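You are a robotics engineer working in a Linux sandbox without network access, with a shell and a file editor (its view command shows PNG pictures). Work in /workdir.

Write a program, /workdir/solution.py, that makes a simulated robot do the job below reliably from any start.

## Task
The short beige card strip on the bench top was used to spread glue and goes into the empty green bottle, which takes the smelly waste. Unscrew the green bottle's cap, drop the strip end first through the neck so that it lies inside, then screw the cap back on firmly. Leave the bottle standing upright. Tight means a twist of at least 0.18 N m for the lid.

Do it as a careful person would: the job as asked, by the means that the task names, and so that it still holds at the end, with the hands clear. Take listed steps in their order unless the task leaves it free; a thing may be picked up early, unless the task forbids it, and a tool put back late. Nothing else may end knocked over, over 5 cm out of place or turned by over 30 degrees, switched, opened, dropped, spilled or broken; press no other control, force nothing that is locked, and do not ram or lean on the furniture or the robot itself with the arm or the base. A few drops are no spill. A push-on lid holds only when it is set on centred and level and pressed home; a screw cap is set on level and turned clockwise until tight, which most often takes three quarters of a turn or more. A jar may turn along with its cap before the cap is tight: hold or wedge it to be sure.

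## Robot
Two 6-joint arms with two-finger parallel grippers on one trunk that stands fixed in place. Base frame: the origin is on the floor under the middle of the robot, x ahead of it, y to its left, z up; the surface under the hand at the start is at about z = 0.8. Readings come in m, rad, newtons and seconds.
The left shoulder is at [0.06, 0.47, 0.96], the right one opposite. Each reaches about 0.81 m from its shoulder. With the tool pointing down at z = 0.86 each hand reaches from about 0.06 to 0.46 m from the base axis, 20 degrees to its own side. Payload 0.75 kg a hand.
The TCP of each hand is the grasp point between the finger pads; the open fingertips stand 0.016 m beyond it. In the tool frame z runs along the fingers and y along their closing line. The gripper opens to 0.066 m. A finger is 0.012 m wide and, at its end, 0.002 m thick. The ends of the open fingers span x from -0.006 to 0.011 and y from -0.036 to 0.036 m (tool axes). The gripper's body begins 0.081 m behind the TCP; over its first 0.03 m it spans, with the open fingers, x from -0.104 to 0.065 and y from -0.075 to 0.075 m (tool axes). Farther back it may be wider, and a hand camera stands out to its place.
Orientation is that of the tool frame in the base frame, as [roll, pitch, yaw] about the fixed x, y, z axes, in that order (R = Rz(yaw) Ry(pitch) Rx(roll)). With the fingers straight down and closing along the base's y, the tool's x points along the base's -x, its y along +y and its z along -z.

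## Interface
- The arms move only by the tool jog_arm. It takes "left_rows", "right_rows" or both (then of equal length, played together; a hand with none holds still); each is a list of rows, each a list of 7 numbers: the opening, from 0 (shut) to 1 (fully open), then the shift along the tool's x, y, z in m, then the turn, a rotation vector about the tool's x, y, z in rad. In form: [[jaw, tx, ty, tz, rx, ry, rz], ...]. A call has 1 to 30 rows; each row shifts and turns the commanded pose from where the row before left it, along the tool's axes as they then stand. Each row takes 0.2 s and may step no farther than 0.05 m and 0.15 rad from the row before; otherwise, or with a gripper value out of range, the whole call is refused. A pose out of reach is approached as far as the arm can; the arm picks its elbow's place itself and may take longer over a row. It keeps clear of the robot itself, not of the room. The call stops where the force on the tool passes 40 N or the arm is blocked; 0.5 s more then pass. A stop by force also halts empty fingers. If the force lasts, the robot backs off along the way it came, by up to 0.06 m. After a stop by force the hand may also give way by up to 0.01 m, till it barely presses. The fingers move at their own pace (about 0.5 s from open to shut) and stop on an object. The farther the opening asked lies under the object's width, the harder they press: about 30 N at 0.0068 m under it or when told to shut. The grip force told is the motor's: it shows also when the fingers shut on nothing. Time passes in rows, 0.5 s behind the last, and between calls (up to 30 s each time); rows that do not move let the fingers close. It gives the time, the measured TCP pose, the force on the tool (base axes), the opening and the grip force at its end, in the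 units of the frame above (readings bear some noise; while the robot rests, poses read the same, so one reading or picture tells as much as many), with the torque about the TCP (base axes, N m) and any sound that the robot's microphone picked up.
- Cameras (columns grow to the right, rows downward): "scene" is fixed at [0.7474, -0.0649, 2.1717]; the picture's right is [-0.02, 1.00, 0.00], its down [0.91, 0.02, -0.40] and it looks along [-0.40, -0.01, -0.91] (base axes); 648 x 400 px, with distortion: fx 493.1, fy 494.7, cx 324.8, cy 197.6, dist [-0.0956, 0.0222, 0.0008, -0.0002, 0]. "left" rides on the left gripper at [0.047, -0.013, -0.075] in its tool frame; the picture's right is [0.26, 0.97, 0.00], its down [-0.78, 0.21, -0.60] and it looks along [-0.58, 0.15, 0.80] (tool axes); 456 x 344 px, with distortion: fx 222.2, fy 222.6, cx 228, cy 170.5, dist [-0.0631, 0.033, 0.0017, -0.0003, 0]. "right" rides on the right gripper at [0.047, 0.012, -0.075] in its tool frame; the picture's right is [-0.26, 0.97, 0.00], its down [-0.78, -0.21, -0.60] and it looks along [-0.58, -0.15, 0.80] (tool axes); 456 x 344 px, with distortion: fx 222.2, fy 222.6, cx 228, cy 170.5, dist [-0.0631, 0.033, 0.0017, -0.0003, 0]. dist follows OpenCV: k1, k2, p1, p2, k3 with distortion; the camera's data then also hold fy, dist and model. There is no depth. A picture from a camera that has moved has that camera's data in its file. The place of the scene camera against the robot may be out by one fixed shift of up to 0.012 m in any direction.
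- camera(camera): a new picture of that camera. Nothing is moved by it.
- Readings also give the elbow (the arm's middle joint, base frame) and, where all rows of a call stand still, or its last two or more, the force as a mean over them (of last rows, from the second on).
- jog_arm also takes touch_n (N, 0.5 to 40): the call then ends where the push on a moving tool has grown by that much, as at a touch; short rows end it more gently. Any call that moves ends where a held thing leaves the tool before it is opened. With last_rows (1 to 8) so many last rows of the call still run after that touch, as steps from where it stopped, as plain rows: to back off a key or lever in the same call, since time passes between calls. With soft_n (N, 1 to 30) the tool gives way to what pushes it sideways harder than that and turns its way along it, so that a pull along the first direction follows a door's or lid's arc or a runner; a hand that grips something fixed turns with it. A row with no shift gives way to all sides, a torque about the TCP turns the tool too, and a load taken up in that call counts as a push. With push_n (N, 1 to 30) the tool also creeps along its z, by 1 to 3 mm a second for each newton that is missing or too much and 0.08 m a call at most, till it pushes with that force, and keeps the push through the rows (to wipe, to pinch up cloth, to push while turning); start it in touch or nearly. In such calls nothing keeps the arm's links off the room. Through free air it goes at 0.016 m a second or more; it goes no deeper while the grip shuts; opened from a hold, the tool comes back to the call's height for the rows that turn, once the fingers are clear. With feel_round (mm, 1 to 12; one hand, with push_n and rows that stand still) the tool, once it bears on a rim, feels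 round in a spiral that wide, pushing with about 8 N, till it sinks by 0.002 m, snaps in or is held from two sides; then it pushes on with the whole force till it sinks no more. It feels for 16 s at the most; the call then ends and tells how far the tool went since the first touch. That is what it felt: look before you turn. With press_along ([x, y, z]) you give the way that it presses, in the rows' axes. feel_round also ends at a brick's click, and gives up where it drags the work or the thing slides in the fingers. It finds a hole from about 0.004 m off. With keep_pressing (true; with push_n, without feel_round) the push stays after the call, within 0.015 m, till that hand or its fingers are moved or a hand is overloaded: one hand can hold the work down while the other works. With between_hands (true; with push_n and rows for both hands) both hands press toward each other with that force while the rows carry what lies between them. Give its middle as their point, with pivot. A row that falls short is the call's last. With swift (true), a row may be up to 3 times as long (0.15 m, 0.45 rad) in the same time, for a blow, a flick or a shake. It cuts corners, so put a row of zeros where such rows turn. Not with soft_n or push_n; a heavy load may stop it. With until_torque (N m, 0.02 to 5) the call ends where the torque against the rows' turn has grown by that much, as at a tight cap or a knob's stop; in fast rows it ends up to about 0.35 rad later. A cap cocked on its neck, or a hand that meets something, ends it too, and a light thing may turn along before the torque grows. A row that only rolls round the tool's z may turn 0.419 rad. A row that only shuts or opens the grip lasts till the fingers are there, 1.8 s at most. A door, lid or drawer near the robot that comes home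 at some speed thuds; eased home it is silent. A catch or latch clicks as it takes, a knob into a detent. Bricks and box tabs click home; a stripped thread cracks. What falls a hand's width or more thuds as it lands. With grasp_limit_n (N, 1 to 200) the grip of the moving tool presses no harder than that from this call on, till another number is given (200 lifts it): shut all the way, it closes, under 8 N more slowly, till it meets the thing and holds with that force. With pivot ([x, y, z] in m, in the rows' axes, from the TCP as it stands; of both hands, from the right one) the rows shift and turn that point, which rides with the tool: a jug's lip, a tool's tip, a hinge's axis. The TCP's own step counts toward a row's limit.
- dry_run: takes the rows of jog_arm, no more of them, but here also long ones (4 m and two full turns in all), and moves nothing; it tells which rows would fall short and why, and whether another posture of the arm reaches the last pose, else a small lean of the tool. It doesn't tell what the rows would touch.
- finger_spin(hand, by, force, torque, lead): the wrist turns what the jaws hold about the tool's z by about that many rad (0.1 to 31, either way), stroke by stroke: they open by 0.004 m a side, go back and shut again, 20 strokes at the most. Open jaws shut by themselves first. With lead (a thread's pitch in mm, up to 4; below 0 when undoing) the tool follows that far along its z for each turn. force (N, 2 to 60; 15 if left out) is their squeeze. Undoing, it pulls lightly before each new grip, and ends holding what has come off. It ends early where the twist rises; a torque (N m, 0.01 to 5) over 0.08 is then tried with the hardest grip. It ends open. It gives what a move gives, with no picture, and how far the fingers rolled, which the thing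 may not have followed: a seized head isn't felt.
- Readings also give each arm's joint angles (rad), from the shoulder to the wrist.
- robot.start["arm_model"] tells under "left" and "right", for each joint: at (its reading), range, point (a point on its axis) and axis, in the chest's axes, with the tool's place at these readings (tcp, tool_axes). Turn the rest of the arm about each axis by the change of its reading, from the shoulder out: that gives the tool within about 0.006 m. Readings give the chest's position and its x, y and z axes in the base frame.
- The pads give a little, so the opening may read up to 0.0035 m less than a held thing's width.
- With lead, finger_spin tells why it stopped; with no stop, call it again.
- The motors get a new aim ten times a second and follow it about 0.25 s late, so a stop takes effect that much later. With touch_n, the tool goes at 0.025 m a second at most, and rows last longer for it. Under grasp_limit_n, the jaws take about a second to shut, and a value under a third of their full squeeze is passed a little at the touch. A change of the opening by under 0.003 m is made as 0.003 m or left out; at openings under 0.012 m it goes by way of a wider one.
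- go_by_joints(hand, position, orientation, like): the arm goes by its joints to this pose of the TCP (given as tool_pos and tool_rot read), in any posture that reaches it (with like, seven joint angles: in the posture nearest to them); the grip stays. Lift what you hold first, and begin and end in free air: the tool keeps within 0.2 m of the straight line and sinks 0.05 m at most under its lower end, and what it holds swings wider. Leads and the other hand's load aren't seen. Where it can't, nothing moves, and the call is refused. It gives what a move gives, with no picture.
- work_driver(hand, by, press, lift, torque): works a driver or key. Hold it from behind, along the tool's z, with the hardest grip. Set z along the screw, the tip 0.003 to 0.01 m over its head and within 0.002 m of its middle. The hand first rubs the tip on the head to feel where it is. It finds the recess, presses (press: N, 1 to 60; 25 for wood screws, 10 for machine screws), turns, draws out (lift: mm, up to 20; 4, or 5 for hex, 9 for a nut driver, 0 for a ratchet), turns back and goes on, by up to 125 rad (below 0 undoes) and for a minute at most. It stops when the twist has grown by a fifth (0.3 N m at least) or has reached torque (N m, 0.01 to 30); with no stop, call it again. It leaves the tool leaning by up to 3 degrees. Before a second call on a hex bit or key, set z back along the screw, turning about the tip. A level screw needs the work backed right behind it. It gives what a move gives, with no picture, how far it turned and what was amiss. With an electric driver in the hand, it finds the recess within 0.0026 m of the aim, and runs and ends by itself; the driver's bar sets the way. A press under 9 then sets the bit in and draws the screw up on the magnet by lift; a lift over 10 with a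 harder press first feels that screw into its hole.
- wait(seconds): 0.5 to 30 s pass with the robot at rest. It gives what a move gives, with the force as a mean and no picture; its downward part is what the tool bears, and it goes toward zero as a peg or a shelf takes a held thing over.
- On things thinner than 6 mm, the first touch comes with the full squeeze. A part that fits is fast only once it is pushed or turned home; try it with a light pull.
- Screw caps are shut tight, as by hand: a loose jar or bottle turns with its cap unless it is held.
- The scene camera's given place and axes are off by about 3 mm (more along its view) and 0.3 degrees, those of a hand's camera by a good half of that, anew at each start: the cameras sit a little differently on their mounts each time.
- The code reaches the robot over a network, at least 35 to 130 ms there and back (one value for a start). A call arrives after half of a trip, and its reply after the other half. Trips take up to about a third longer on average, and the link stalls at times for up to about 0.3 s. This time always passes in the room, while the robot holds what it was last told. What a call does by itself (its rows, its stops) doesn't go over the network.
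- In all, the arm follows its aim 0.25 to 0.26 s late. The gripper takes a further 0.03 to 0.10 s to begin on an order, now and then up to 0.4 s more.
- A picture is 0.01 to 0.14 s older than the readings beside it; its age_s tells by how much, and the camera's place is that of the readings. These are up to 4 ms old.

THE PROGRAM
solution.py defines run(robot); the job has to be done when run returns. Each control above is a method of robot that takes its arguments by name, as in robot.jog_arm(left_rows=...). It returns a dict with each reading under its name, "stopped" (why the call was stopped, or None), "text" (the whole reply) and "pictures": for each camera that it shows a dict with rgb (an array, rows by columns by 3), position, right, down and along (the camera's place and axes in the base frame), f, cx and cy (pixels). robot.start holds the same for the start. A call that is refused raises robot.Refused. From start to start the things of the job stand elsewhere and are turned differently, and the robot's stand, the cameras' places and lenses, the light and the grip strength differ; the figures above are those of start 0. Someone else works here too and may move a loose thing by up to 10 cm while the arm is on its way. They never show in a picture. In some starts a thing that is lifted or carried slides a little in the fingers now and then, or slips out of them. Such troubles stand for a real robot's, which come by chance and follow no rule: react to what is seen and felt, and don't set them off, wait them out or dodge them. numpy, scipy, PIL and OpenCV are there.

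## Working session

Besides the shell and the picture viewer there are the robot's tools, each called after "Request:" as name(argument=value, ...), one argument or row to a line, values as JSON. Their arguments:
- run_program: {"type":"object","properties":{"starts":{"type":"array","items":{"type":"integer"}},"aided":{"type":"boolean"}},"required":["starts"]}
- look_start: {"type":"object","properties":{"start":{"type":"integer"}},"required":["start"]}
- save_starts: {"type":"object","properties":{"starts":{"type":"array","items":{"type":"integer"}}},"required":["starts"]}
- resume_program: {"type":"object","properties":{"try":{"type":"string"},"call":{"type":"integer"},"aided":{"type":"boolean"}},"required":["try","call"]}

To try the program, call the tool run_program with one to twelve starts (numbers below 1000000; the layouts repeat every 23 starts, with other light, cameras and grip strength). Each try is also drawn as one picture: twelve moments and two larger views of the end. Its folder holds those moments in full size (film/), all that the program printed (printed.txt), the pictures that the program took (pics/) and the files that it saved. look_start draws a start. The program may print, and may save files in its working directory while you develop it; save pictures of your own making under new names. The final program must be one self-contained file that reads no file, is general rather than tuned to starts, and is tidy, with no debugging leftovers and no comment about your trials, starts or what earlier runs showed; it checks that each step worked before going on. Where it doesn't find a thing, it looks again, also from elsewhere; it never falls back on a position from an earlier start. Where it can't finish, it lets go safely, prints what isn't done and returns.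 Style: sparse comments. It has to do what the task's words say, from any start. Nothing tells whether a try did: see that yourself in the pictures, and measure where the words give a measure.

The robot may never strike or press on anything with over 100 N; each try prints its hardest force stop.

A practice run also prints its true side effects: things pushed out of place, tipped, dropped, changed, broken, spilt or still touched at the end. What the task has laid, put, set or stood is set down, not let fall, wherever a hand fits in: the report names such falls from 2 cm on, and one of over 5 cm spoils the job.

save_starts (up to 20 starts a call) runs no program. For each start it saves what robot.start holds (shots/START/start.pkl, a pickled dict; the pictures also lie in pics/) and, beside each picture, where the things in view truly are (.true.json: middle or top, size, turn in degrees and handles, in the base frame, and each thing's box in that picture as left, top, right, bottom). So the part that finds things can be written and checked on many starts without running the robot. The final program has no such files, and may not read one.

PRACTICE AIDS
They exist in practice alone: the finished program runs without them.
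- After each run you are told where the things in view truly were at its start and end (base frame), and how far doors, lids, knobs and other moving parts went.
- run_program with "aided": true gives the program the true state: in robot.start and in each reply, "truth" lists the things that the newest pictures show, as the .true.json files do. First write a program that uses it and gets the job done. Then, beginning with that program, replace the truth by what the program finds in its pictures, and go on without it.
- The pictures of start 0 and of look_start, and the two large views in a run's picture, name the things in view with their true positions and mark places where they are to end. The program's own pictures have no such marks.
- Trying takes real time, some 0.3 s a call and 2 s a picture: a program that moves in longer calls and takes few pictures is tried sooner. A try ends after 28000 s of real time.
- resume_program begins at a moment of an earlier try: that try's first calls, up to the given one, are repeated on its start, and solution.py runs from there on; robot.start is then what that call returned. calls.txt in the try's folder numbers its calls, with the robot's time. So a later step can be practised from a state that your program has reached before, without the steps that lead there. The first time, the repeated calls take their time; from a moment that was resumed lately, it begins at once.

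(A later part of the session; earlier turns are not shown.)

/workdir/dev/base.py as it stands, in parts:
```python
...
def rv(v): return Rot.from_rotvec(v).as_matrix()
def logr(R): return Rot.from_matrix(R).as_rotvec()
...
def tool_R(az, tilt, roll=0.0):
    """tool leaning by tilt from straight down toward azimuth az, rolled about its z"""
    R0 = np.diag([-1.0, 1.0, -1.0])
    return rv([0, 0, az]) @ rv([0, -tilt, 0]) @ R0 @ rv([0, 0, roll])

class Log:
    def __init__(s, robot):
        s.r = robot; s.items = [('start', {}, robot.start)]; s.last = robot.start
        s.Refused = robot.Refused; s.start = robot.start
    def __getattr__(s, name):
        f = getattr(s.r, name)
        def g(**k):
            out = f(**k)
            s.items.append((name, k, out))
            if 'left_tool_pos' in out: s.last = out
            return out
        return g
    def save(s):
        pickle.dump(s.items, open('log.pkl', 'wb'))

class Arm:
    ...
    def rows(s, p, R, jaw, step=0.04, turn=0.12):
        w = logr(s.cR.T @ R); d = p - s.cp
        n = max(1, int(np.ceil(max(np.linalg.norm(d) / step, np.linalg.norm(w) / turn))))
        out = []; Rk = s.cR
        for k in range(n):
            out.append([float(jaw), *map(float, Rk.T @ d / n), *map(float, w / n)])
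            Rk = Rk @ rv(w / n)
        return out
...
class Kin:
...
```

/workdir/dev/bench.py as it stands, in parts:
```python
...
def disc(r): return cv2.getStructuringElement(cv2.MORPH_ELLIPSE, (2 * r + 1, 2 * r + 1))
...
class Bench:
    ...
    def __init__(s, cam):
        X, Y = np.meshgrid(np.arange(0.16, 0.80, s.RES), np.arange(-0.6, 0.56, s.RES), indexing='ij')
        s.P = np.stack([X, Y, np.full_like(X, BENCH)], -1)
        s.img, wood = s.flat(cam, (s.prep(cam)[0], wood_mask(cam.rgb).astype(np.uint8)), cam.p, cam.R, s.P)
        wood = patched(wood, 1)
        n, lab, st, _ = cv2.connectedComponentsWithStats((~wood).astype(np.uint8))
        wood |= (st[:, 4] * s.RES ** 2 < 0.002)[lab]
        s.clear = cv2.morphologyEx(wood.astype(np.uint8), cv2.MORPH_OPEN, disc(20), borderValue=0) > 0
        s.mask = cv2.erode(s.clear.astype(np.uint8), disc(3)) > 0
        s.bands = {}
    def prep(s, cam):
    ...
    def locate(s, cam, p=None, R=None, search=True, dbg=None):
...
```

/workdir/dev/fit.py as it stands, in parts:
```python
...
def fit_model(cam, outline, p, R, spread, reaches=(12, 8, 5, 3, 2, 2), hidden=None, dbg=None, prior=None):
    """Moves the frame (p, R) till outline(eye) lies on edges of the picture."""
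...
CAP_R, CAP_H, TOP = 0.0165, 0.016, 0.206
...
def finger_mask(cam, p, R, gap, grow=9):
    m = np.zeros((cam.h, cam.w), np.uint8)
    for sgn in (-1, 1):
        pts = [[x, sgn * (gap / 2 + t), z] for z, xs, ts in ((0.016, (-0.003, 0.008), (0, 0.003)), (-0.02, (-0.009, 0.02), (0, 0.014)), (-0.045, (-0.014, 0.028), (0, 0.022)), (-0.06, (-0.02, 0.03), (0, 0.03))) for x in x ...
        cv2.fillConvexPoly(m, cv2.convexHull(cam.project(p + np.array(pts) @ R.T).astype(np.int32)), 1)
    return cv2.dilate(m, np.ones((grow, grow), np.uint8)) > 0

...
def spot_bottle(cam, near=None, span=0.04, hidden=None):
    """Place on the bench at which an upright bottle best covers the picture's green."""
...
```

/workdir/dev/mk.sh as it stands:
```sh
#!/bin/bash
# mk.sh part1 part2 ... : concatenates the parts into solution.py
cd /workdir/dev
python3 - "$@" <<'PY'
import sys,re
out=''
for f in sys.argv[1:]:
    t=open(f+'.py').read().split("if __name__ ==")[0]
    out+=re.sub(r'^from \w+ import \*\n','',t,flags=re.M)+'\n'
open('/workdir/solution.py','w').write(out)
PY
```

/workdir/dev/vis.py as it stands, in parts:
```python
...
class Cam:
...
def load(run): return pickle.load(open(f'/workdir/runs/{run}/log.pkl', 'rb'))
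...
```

View /tmp/m.png

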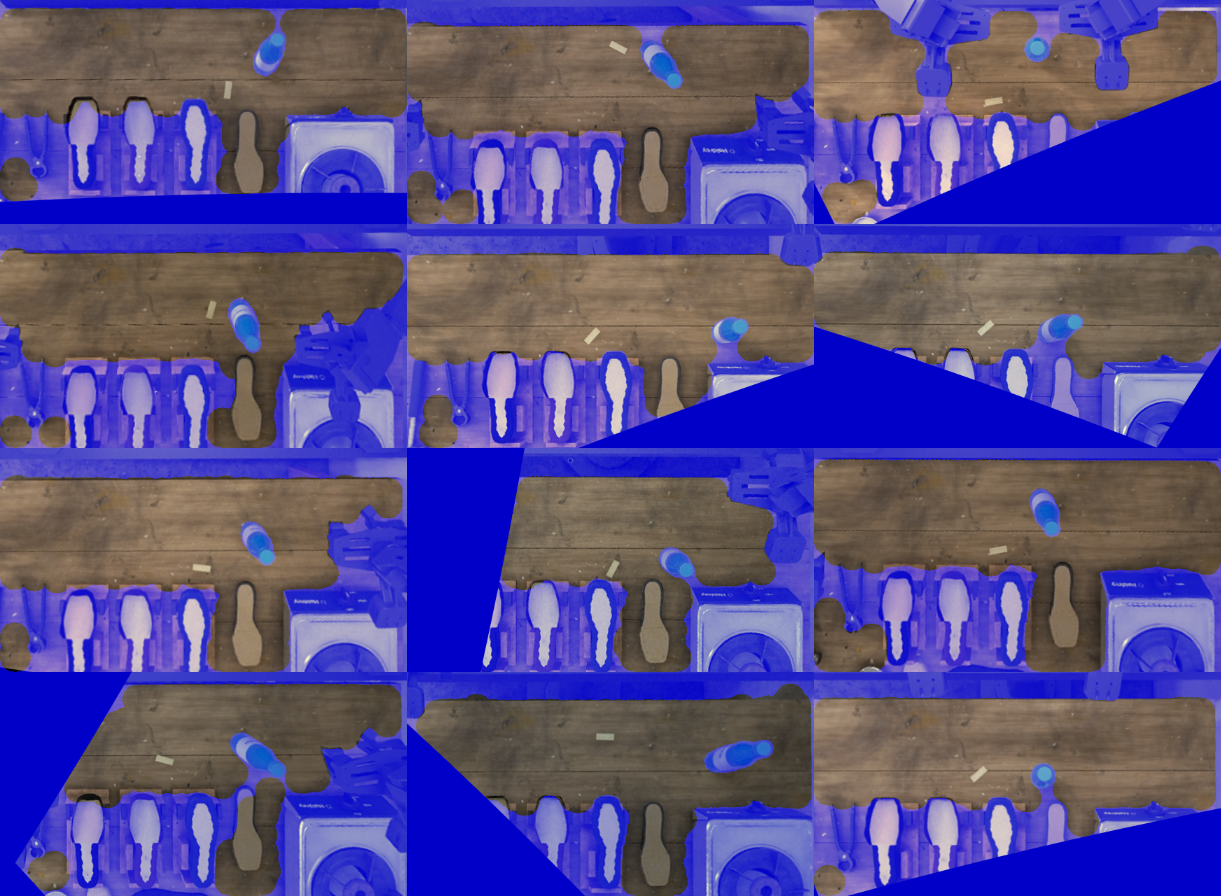

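```bash
cd /workdir/dev; python3 - <<'EOF'
s=open('bench.py').read()
s=s.replace("""        s.mask = cv2.erode(s.clear.astype(np.uint8), disc(3)) > 0
""","""        runs = []
        for col in s.clear[:, np.abs(Y[0] + 0.05) < 0.3].T:
            if col.any():
                i = col.argmax(); j = i + np.argmin(np.r_[col[i:], False])
                if (j - i) * s.RES > 0.15: runs.append((X[i, 0], X[j - 1, 0]))
        s.front, s.back = np.percentile([r[0] for r in runs], 30), np.percentile([r[1] for r in runs], 30)
        s.mask = (cv2.erode(s.clear.astype(np.uint8), disc(3)) > 0) & (X > s.front + 0.008) & (X < s.back - 0.004)
""")
open('bench.py','w').write(s)
EOF
cat > hand.py <<'EOF'
from strip import *
UP = np.array([0, 0, 1.0])
class Hand:
    PLAY = np.array([0.0025, 0.015, 0.006, 0.003, 0.003, 0.002])
    SAG = np.array([0, -0.015, 0, 0, 0, 0])
    def __init__(s, robot, side):
        s.r, s.side = robot, side
        s.kin = Kin(robot.start, side)
        s.dq, s.shift, s.mount = np.zeros(6), np.zeros(3), np.zeros(3)
        s.cov = np.diag(np.r_[0.02, 0.008, 0.008, 0.05, 0.035, 0.08, 0.008, 0.008, 0.005] ** 2)
        s.slack = np.zeros(6); s.opening = 1.0; s.verbose = True
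    def get(s, k): return s.r.last[s.side + '_' + k]
    def read(s): return np.array(s.get('tool_pos')), Rot.from_euler('xyz', s.get('tool_rot')).as_matrix()
    def joints(s):
        q = np.array(s.get('joint angles'))[Kin.J]; p, R = s.read()
        a, A, J, _ = s.kin.fk(q, True); w = np.array([1, 1, 1, .3, .3, .3])
        J = J * w[:, None]
        return q + np.linalg.solve(J.T @ J + 1e-3 * np.eye(6), J.T @ (w * np.r_[p - a, logr(R @ A.T)]))
    def fk(s, q):
        p, R = s.kin.fk(q + s.dq); return p + s.shift, R
    def ik(s, p, R, q):
        q, e = s.kin.ik(p - s.shift, R, q + s.dq); return q - s.dq, e
    def pose(s): return s.fk(s.joints())
    def look(s):
        c = Cam(s.r.camera(camera=s.side)['pictures'][s.side]); p, R = s.read()
        c.off, c.rot = R.T @ (c.p - p), R.T @ c.R
        s.place(c); return c
    def place(s, c):
        p, R = s.pose(); c.p, c.R = p + R @ (c.off + s.mount), R @ c.rot
    def level(s, bench, c=None):
        c = c or s.look(); res = bench.locate(c)
        if res is None or res[2] < 0.5: print('level failed'); return c
        p, R, score, _, _, C = res
        C = 6 * C + np.diag(np.r_[[0.0007] * 3, [0.003] * 3] ** 2)
        s.cov += np.diag(np.r_[[0.0007] * 3, [0.002] * 3, [0.0003] * 3] ** 2)
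        tp, _, J, _ = s.kin.fk(s.joints() + s.dq, True)
        J[:3] += np.cross(J[3:].T, c.p - tp - s.shift).T
        H = np.c_[J, np.r_[np.eye(3), np.zeros((3, 3))]]
        e = np.r_[p - c.p, logr(R @ c.R.T)]
        S = H @ s.cov @ H.T + C; K = s.cov @ H.T @ np.linalg.inv(S); x = K @ e
        s.dq += x[:6]; s.shift += x[6:]; s.cov = s.cov - K @ H @ s.cov; s.place(c)
        print(s.side, 'level %.2f' % score, 'innov', (e[:3] * 1e3).round(1), np.degrees(e[3:]).round(1), 'chi %.0f' % (e @ np.linalg.solve(S, e)), np.degrees(s.dq).round(1), (s.shift * 1e3).round(1))
        return c
    def follow(s, qs, still=2, **kw):
        q0 = q = s.joints(); slack = s.slack.copy(); n = len(qs)
        a, A = s.kin.fk(q + s.SAG + s.PLAY * slack); rows = []
        for qn in qs:
            big = np.abs(qn - q) * n > 0.0015
            slack[big] = np.sign(qn - q)[big]; q = qn
            b, B = s.kin.fk(q + s.SAG + s.PLAY * slack)
            d, t = A.T @ (b - a), logr(A.T @ B); m = int(max(np.linalg.norm(d) / 0.049, np.linalg.norm(t) / 0.148)) + 1
            for i in range(m): rows.append([s.opening, *(rv(t * i / m).T @ d / m).tolist(), *(t / m).tolist()])
            a, A = b, B
        rows += [[s.opening] + [0.0] * 6] * still
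        for i in range(0, len(rows), 30):
            o = s.r.jog_arm(**{s.side + '_rows': rows[i:i + 30]}, **kw)
            if o['stopped']: break
        q1 = s.joints()
        left = (q + s.PLAY * slack - q1) / s.PLAY
        s.slack = np.where(np.abs(q1 - q0) > 0.003, slack, np.clip(left, -1, 1))
        (p1, R1), (p, R) = s.pose(), s.fk(q)
        if s.verbose: print(s.side[0], 't%.0f' % o['time'], p.round(4), 'err', ((p1 - p) * 1e3).round(1), np.degrees(logr(R1 @ R.T)).round(1), 'F', s.get('wrist_force'), 'gap', s.get('finger_gap'), (o['stopped'] or '')[:90])
        return o
    def jog(s, p=None, R=None, step=0.035, turn=0.11, **kw):
        p0, R0 = s.pose(); p = p0 if p is None else np.asarray(p, float); R = R0 if R is None else R
        w = logr(R0.T @ R); n = max(1, int(np.ceil(max(np.linalg.norm(p - p0) / step, np.linalg.norm(w) / turn))))
        qs = [s.joints()]
        for k in range(1, n + 1):
            q, e = s.ik(p0 + (p - p0) * k / n, R0 @ rv(w * k / n), qs[-1]); qs.append(q)
            if e > 1e-3: print('IK FAIL', k, n, e)
        return s.follow(qs[1:], **kw)
    def goto(s, p, R, tol=0.001, rtol=0.012, tries=5, **kw):
        for i in range(tries):
            o = s.jog(p, R, **kw); p1, R1 = s.pose()
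            if o['stopped'] or (np.linalg.norm(p1 - p) < tol and np.linalg.norm(logr(R1.T @ R)) < rtol): break
        return o
    def twist(s, by, rise=0.0, turn=0.3, **kw):
        n = int(np.ceil(abs(by) / turn))
        o = s.r.jog_arm(**{s.side + '_rows': [[s.opening, 0, 0, -rise / n, 0, 0, by / n]] * n + [[s.opening] + [0.0] * 6] * 2}, **kw)
        if s.verbose: print(s.side[0], 'twist t%.0f' % o['time'], s.pose()[0].round(4), s.joints()[5].round(2), 'F', s.get('wrist_force'), s.get('torque'), 'gap', s.get('finger_gap'), (o['stopped'] or '')[:120], [l for l in o['text'].split('\n') if 'sound' in l or 'hear' in l])
        return o
    def grip(s, gap, still=4, **kw):
        s.opening = float(np.clip(gap / 0.066, 0, 1))
        o = s.r.jog_arm(**{s.side + '_rows': [[s.opening] + [0.0] * 6] * still}, **kw)
        if s.verbose: print(s.side[0], 'grip', s.get('finger_gap'), s.get('gripper_force'), s.pose()[0].round(4), o['stopped'] or '')
        return o
def truth(o, name):
    return next((t for t in o['truth'] if t['name'] == name), None)
def show(r, *names):
    ts = [truth(r.items[-1][2], n) for n in names]
    print('   TRUE', [t and (t['name'][-3:], t['centre'], t['yaw'], t['tilt']) for t in ts])
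EOF
cat > e2.py <<'EOF'
def see_bottle(H, near, tilt=0.02, c=None):
    c = c or H.look(); hid = finger_mask(c, *H.pose(), H.get('finger_gap'))
    f, sc = spot_bottle(c, near, 0.012, hidden=hid)
    p, R, q, n = fit_model(c, bottle_outline, near, np.eye(3), [.02, .02, .003, tilt, tilt, 1e-4], hidden=hid)
    print('  bottle', f.round(4), round(sc, 2), p.round(4), (p + TOP * R[:, 2]).round(4), np.degrees(logr(R)).round(1), round(q, 2), n)
    return p, R
def main(r):
    S = Cam(r.start['pictures']['scene']); B = Bench(S); print(B.front, B.back)
    foot, _ = spot_bottle(S)
    foot = fit_model(S, bottle_outline, foot, np.eye(3), [.01, .01, 1e-4, 1e-4, 1e-4, 1e-4], (4, 2, 2))[0]
    L, H = Hand(r, 'left'), Hand(r, 'right')
    az = np.arctan2(foot[1] + 0.47, foot[0] - 0.06); u = np.array([np.cos(az), np.sin(az), 0])
    H.jog(foot + 0.25 * UP - 0.25 * u, tool_R(az, 0.0)); H.level(B)
    H.jog(foot + 0.20 * UP - 0.16 * u, tool_R(az, 0.5)); foot, _ = see_bottle(H, foot, c=H.level(B))
    H.jog(foot + 0.14 * UP - 0.14 * u, tool_R(az, 1.0)); see_bottle(H, foot)
    Rg = tool_R(az, 1.42)
    H.goto(foot + 0.09 * UP - 0.12 * u, Rg, 0.003); foot, Rb = see_bottle(H, foot)
    for d in (0.08, 0.055):
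        H.goto(foot + (0.085 * UP - d * u), Rg, 0.002); foot, Rb = see_bottle(H, foot)
    H.jog(foot + (0.085 * UP + 0.003 * u), Rg, step=0.01); H.look(); show(r, 'thinner bottle')
    H.grip(0.0, still=6); H.look(); show(r, 'thinner bottle')
    az = np.arctan2(foot[1] - 0.47, foot[0] - 0.06); Rt = tool_R(az, 0)
    L.jog(foot + 0.3 * UP, Rt); foot, Rb = see_bottle(L, foot, 0.001, L.level(B))
    L.twist(2.8); Rt = tool_R(az, 0, 2.8)
    L.goto(foot + 0.24 * UP, Rt, 0.002); foot, Rb = see_bottle(L, foot, 0.001, L.level(B))
    L.goto(foot + 0.209 * UP, Rt, 0.0015); see_bottle(L, foot, 0.001)
    L.grip(0.0, still=6); L.look(); show(r, 'thinner bottle', 'lid')
    for k in range(4):
        L.twist(-1.4, 0.0007); L.look(); show(r, 'thinner bottle', 'lid'); print(H.pose()[0].round(4))
    for k in range(3):
        L.jog(L.pose()[0] + 0.006 * UP, step=0.002); L.look(); show(r, 'thinner bottle', 'lid'); print(H.pose()[0].round(4))
    r.camera(camera='scene')
EOF
./mk.sh base vis bench strip hand fit wrap e2
```

```text
(no output)
```

Request:
run_program(
  starts=[19],
  aided=true,
)

```text
start 19: the program ran to its end; ended at 60 s after 46 calls; force stops 0; side effects: thinner bottle is still touched; thinner bottle/cap is still touched; picture: runs/008_start19/film.png
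truly, at the start (base frame, m): thinner bottle middle [0.421, 0.093, 0.901], turned -141.0 degrees; card strip middle [0.378, -0.14, 0.801], turned 89.0 degrees; lid middle [0.421, 0.093, 0.998], turned -141.0 degrees; lasting margin middle [0.571, -0.348, 0.9], its own corners [[0.64, -0.32, 0.887], [0.522, -0.319, 0.914], [0.522, -0.372, 0.914], [0.64, -0.387, 0.887]], 44% lying open
truly, at the end (base frame, m): thinner bottle middle [0.42, 0.095, 0.902], turned -141.0 degrees; card strip middle [0.378, -0.14, 0.801], turned 89.0 degrees; lid middle [0.423, 0.094, 1.022], turned -165.0 degrees; bound insole middle [0.65, 0.101, 0.807], turned 2.0 degrees; bound insole middle [0.65, 0.101, 0.802], turned 0.0 degrees; shoe on its last middle [0.64, -0.051, 0.853], turned -180.0 degrees; bench stove knob middle [0.55, 0.358, 0.858], turned to 0.0 degrees (shut 0.0, open 150.0); lasting margin middle [0.571, -0.202, 0.901], its own corners [[0.64, -0.163, 0.887], [0.522, -0.178, 0.915], [0.522, -0.231, 0.916], [0.64, -0.23, 0.887]], 49% lying open; shoe on its last middle [0.64, -0.201, 0.853], turned -180.0 degrees; bench gas stove middle [0.734, 0.34, 0.867], turned -90.0 degrees
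truly, parts that move: bench stove knob turns from 0 (shut) to 150 (open) degrees: 0 at the start, 0 to 0 on the way, 0 at the end
```

```bash
cd /workdir; cat runs/008_start19/out.txt | cut -c1-200; python3 - <<'EOF'
import cv2,glob,numpy as np
f=sorted(glob.glob('/workdir/runs/008_start19/pics/*left.png'))
cv2.imwrite('/tmp/m.png',np.hstack([cv2.resize(cv2.imread(x)[20:220,150:310],None,fx=2.2,fy=2.2,interpolation=cv2.INTER_CUBIC) for x in (f[-8],f[-3],f[-2],f[-1])]))
EOF
```

```text
0.22800000000000006 0.5340000000000004
r t4 [ 0.2801 -0.1239  1.05  ] err [-0.4 -2.4 -3.7] [-0.5  0.3 -0. ] F [-7.2, -12.0, -5.1] gap 0.0659 
right level 0.89 innov [ 5.  -8.8  3.5] [-3.7 -0.6  4.6] chi 4 [ 0.2  0.   0.  -2.5  2.6 -4.4] [1.7 1.  2.1]
r t9 [ 0.3284 -0.0479  1.    ] err [ 1.  -0.1 -0.5] [-0.2  0.4 -0.1] F [1.1, 1.5, 5.9] gap 0.0659 
right level 0.92 innov [-2.3 -1.4 -1.3] [0.4 0.1 0.2] chi 3 [ 0.8  0.1  0.2 -2.5  2.4 -3.8] [ 4.1 -2.2  2.9]
  bottle [0.414  0.0867 0.8   ] 1.0 [0.4167 0.0896 0.7998] [0.4185 0.0919 1.0058] [-0.6  0.5 -0. ] 0.8 153
r t13 [ 0.3416 -0.0285  0.9398] err [-1.7  3.1 -0.1] [-0.1 -0.1  0.4] F [1.3, 3.1, 6.5] gap 0.0659 
  bottle [0.4162 0.0917 0.8   ] 1.0 [0.4136 0.0899 0.8012] [0.4156 0.0903 1.0072] [-0.1  0.6  0. ] 0.73 121
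r t15 [ 0.3523 -0.0116  0.8898] err [ 3.7 -0.3  1.5] [ 0.4 -0.1 -0.2] F [-3.2, -5.6, 6.9] gap 0.0659 
r t16 [ 0.3523 -0.0116  0.8898] err [-2.   1.5 -0.6] [-0.2  0.   0.2] F [4.2, 8.8, -8.4] gap 0.0659 
  bottle [0.4212 0.0928 0.8   ] 0.97 [0.4198 0.0905 0.8029] [0.418  0.0887 1.0088] [ 0.5 -0.5 -0. ] 0.88 140
r t18 [0.3769 0.023  0.8879] err [ 2.1 -1.2 -1.2] [-0.   0.1 -0.4] F [-4.9, -10.2, 5.0] gap 0.0659 
r t19 [0.3769 0.023  0.8879] err [-1.7  1.3 -0.9] [-0.1  0.1  0.3] F [1.3, 0.7, -8.2] gap 0.0659 
r t20 [0.3769 0.023  0.8879] err [ 1.5 -0.4 -0.7] [-0.1  0.1 -0.1] F [2.1, 5.4, -11.2] gap 0.0659 
  bottle [0.4228 0.0939 0.8   ] 0.93 [0.4175 0.0883 0.8027] [0.4175 0.0883 1.0087] [0. 0. 0.] 0.86 132
r t22 [0.388  0.0419 0.8877] err [-1.1  0.4  2.6] [ 0.3 -0.3 -0.2] F [-5.7, -10.6, 6.1] gap 0.0659 
r t23 [0.388  0.0419 0.8877] err [ 1.1 -0.4 -0.2] [0.  0.  0.2] F [-7.8, -9.9, 5.9] gap 0.0659 
  bottle [0.4213 0.0928 0.8   ] 0.89 [0.4169 0.0878 0.8023] [0.4175 0.0882 1.0083] [-0.1  0.2  0. ] 0.85 127
r t26 [0.4185 0.0903 0.8873] err [ 0.  -1.2 -2.1] [-0.2  0.2 -0.1] F [-8.1, -13.5, 5.3] gap 0.0659 
   TRUE [('tle', [0.421, 0.093, 0.901], -141.0, 0)]
r grip 0.0558 33.1 [0.4187 0.0896 0.8852] 
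   TRUE [('tle', [0.421, 0.094, 0.902], -141.0, 0)]
IK FAIL 6 8 0.003161784215786473
IK FAIL 7 8 0.009114050546815453
IK FAIL 8 8 0.013924515336396492
l t31 [0.4045 0.101  1.0904] err [ 0.5 -0.  -2.5] [0.3 0.3 0.2] F [-7.9, 7.2, -2.3] gap 0.0659 
left level 0.90 innov [-7.5 -1.7  2.2] [-2.9  1.1  1.5] chi 3 [-0.1 -0.2 -0.1  3.2 -1.1  2.9] [-4.1  3.8  0.5]
  bottle [0.4159 0.0877 0.8   ] 1.0 [0.4152 0.0887 0.7993] [0.4152 0.0888 1.0053] [-0.  0.  0.] 0.87 148
l twist t36 [0.3986 0.0942 1.0868] -2.8 F [-1.4, 0.3, 1.3] [0.15, 0.07, 0.09] gap 0.0659  []
l t38 [0.4152 0.0887 1.0393] err [-2.5  1.2  0.5] [0.4 0.1 0. ] F [3.2, -3.4, 5.9] gap 0.0659 
l t39 [0.4152 0.0887 1.0393] err [-0.8  0.4  0.5] [ 0.2 -0.   0. ] F [-16.5, 17.9, -8.1] gap 0.0659 
left level 0.88 innov [-1.  -1.9 -0.1] [ 0.1 -0.  -0.1] chi 1 [ 0.1 -0.2 -0.1  3.1 -1.   3. ] [-3.7  3.9  0.3]
  bottle [0.4145 0.0891 0.8   ] 1.0 [0.4137 0.0898 0.7984] [0.4136 0.0897 1.0044] [ 0. -0. -0.] 0.86 146
l t42 [0.4137 0.0898 1.0074] err [ 1.3 -1.1 -3.5] [ 0.3  0.4 -0. ] F [20.5, -22.0, 8.2] gap 0.0659 
l t43 [0.4137 0.0898 1.0074] err [-0.1  0.6 -0.1] [-0.2 -0.  -0.1] F [18.7, -22.6, 7.3] gap 0.0659 
  bottle [0.4139 0.0895 0.8   ] 1.0 [0.4134 0.09   0.7983] [0.4134 0.0899 1.0043] [ 0. -0.  0.] 0.8 141
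l grip 0.0313 33.1 [0.4128 0.0912 1.0077] 
   TRUE [('tle', [0.42, 0.095, 0.902], -141.0, 0), ('lid', [0.421, 0.095, 0.999], -141.0, 0)]
l twist t47 [0.4124 0.0903 1.0087] -1.47 F [-1.3, -1.0, -0.7] [-0.15, -0.2, -0.08] gap 0.0313  []
   TRUE [('tle', [0.42, 0.096, 0.902], -141.0, 0), ('lid', [0.42, 0.097, 1.0], -62.0, 0)]
[0.4177 0.0917 0.8855]
l twist t50 [0.4126 0.0911 1.0101] -0.06 F [-5.0, 3.8, -10.0] [-0.21, -0.09, -0.04] gap 0.0313  []
   TRUE [('tle', [0.419, 0.097, 0.903], -141.0, 0), ('lid', [0.418, 0.097, 1.001], 18.0, 0)]
[0.4168 0.0924 0.8862]
l twist t52 [0.4134 0.0919 1.0114] 1.33 F [-12.7, 13.4, -14.5] [-0.35, -0.27, -0.09] gap 0.0313  []
   TRUE [('tle', [0.419, 0.096, 0.903], -141.0, 0), ('lid', [0.419, 0.096, 1.002], 99.0, 0)]
[0.4173 0.0922 0.8864]
l twist t54 [0.4146 0.0916 1.0136] 2.74 F [-1.0, 1.0, -4.2] [-0.24, -0.11, -0.09] gap 0.031  []
   TRUE [('tle', [0.421, 0.095, 0.902], -141.0, 0), ('lid', [0.422, 0.095, 1.005], -166.0, 0)]
[0.4185 0.0915 0.8858]
l t56 [0.4146 0.0916 1.0196] err [0.1 0.3 0.3] [-0.  -0.2  0.4] F [-17.2, 19.1, -9.5] gap 0.031 
   TRUE [('tle', [0.421, 0.095, 0.902], -141.0, 0), ('lid', [0.422, 0.095, 1.011], -165.0, 1)]
[0.4185 0.0912 0.8853]
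l t58 [0.4147 0.0919 1.0259] err [ 0.6 -0.6 -1. ] [ 0. -0.  0.] F [-16.4, 16.6, -9.2] gap 0.031 
   TRUE [('tle', [0.42, 0.095, 0.902], -141.0, 0), ('lid', [0.423, 0.095, 1.016], -165.0, 0)]
[0.4185 0.0913 0.8853]
l t60 [0.4154 0.0914 1.0309] err [ 0.8 -0.7 -0.2] [ 0.1 -0.1 -0.1] F [-15.9, 17.3, -9.3] gap 0.031 
   TRUE [('tle', [0.42, 0.095, 0.902], -141.0, 0), ('lid', [0.423, 0.094, 1.022], -165.0, 1)]
[0.4184 0.0913 0.8853]
```

View /tmp/m.png

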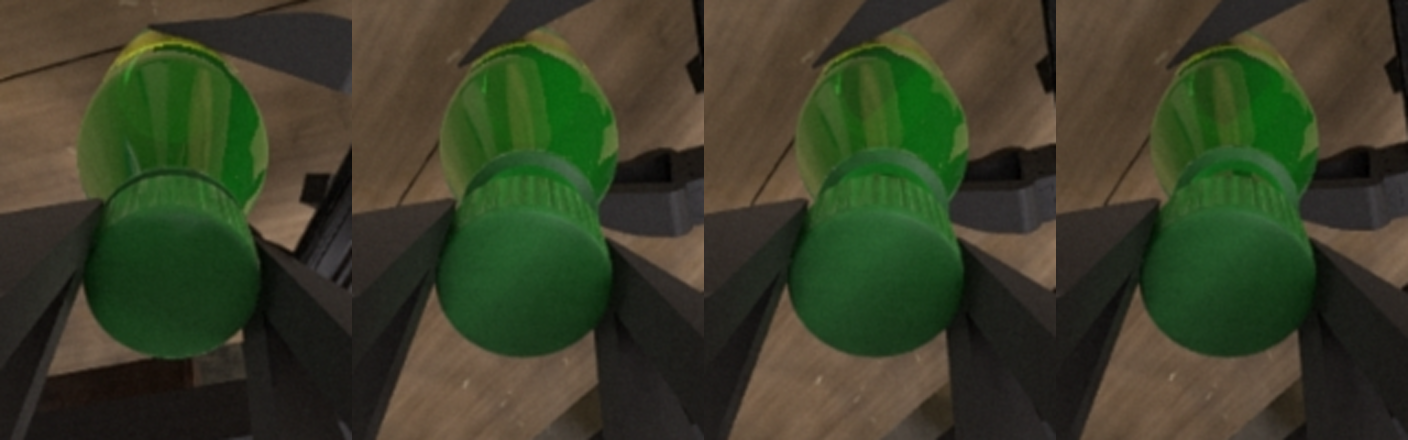

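```bash
cd /workdir/dev; python3 - <<'EOF'
s=open('base.py').read()
s=s.replace("""        s.r = robot; s.items = [('start', {}, robot.start)]; s.last = robot.start
        s.Refused = robot.Refused; s.start = robot.start
""","""        s.r = robot; s.old = []; s.start = robot.start
        if REPLAY:
            s.old = pickle.load(open('/workdir/runs/%s/log.pkl' % REPLAY[0], 'rb'))[:REPLAY[1] + 1]; s.start = s.old.pop(0)[2]
        s.items = [('start', {}, s.start)]; s.last = s.start
        s.Refused = robot.Refused
""").replace("            out = f(**k)\n","""            if s.old:
                n, _, out = s.old.pop(0); assert n == name, (n, name)
                if not s.old: print('--- live ---')
            else: out = f(**k)
""").replace("class Log:","REPLAY = None\nclass Log:")
open('base.py','w').write(s)
EOF
cp e2.py e4.py; cat >> e4.py <<'EOF'
    p, R = L.pose(); seat = p - 0.017 * UP
    for dz in (0.02, 0.045):
        L.jog(p + dz * UP, R); L.look()
    L.twist(-0.1)
    L.jog(p + 0.03 * UP, tool_R(az, 0, -2.0)); L.look()
    u = np.array([np.cos(az), np.sin(az), 0])
    L.jog(p + 0.03 * UP - 0.03 * u, tool_R(az, 0, 0.0)); L.look(); H.look()
    L.jog(p + 0.0 * UP - 0.06 * u, tool_R(az, 0.3, 0.0)); L.look()
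    L.jog(p + 0.03 * UP, tool_R(az, 0, 0.0))
    R = tool_R(az, 0, -2.8)
    L.jog(p + 0.02 * UP, R); L.look()
    L.goto(p, R); L.look(); show(r, 'thinner bottle', 'lid')
    o = L.jog(p - 0.03 * UP, R, step=0.002, touch_n=5); L.look(); show(r, 'thinner bottle', 'lid')
    for k in range(5):
        o = L.twist(1.1, -0.0006, turn=0.2); L.look(); show(r, 'thinner bottle', 'lid'); print(H.pose()[0].round(4), H.get('torque'))
    print(o['text'])
REPLAY = ('008_start19', 46)
EOF
./mk.sh base vis bench strip hand fit wrap e4; tail -2 ../runs/008_start19/calls.txt
```

```text
45 60.1 s camera
46 60.4 s camera
```

Request:
resume_program(
  try="008_start19",
  call=46,
  aided=true,
)

```text
start 19: the program ran to its end; ended at 112 s after 33 calls; force stops 0; side effects: thinner bottle is still touched; thinner bottle/cap is still touched; picture: runs/009_start19/film.png
truly, at the start (base frame, m): thinner bottle middle [0.421, 0.093, 0.901], turned -141.0 degrees; card strip middle [0.378, -0.14, 0.801], turned 89.0 degrees; lid middle [0.421, 0.093, 0.998], turned -141.0 degrees; lasting margin middle [0.571, -0.348, 0.9], its own corners [[0.64, -0.32, 0.887], [0.522, -0.319, 0.914], [0.522, -0.372, 0.914], [0.64, -0.387, 0.887]], 44% lying open
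truly, at the end (base frame, m): thinner bottle middle [0.42, 0.095, 0.902], turned -141.0 degrees; card strip middle [0.378, -0.14, 0.801], turned 89.0 degrees; lid middle [0.423, 0.097, 1.011], turned -121.0 degrees; bound insole middle [0.65, 0.101, 0.807], turned 2.0 degrees; bound insole middle [0.65, 0.101, 0.802], turned 0.0 degrees; shoe on its last middle [0.64, -0.051, 0.853], turned -180.0 degrees; bench stove knob middle [0.55, 0.358, 0.858], turned to 0.0 degrees (shut 0.0, open 150.0); lasting margin middle [0.571, -0.202, 0.901], its own corners [[0.64, -0.163, 0.887], [0.522, -0.178, 0.915], [0.522, -0.231, 0.916], [0.64, -0.23, 0.887]], 49% lying open; shoe on its last middle [0.64, -0.201, 0.853], turned -180.0 degrees; bench gas stove middle [0.734, 0.34, 0.867], turned -90.0 degrees
truly, parts that move: bench stove knob turns from 0 (shut) to 150 (open) degrees: 0 at the start, 0 to 0 on the way, 0 at the end
```

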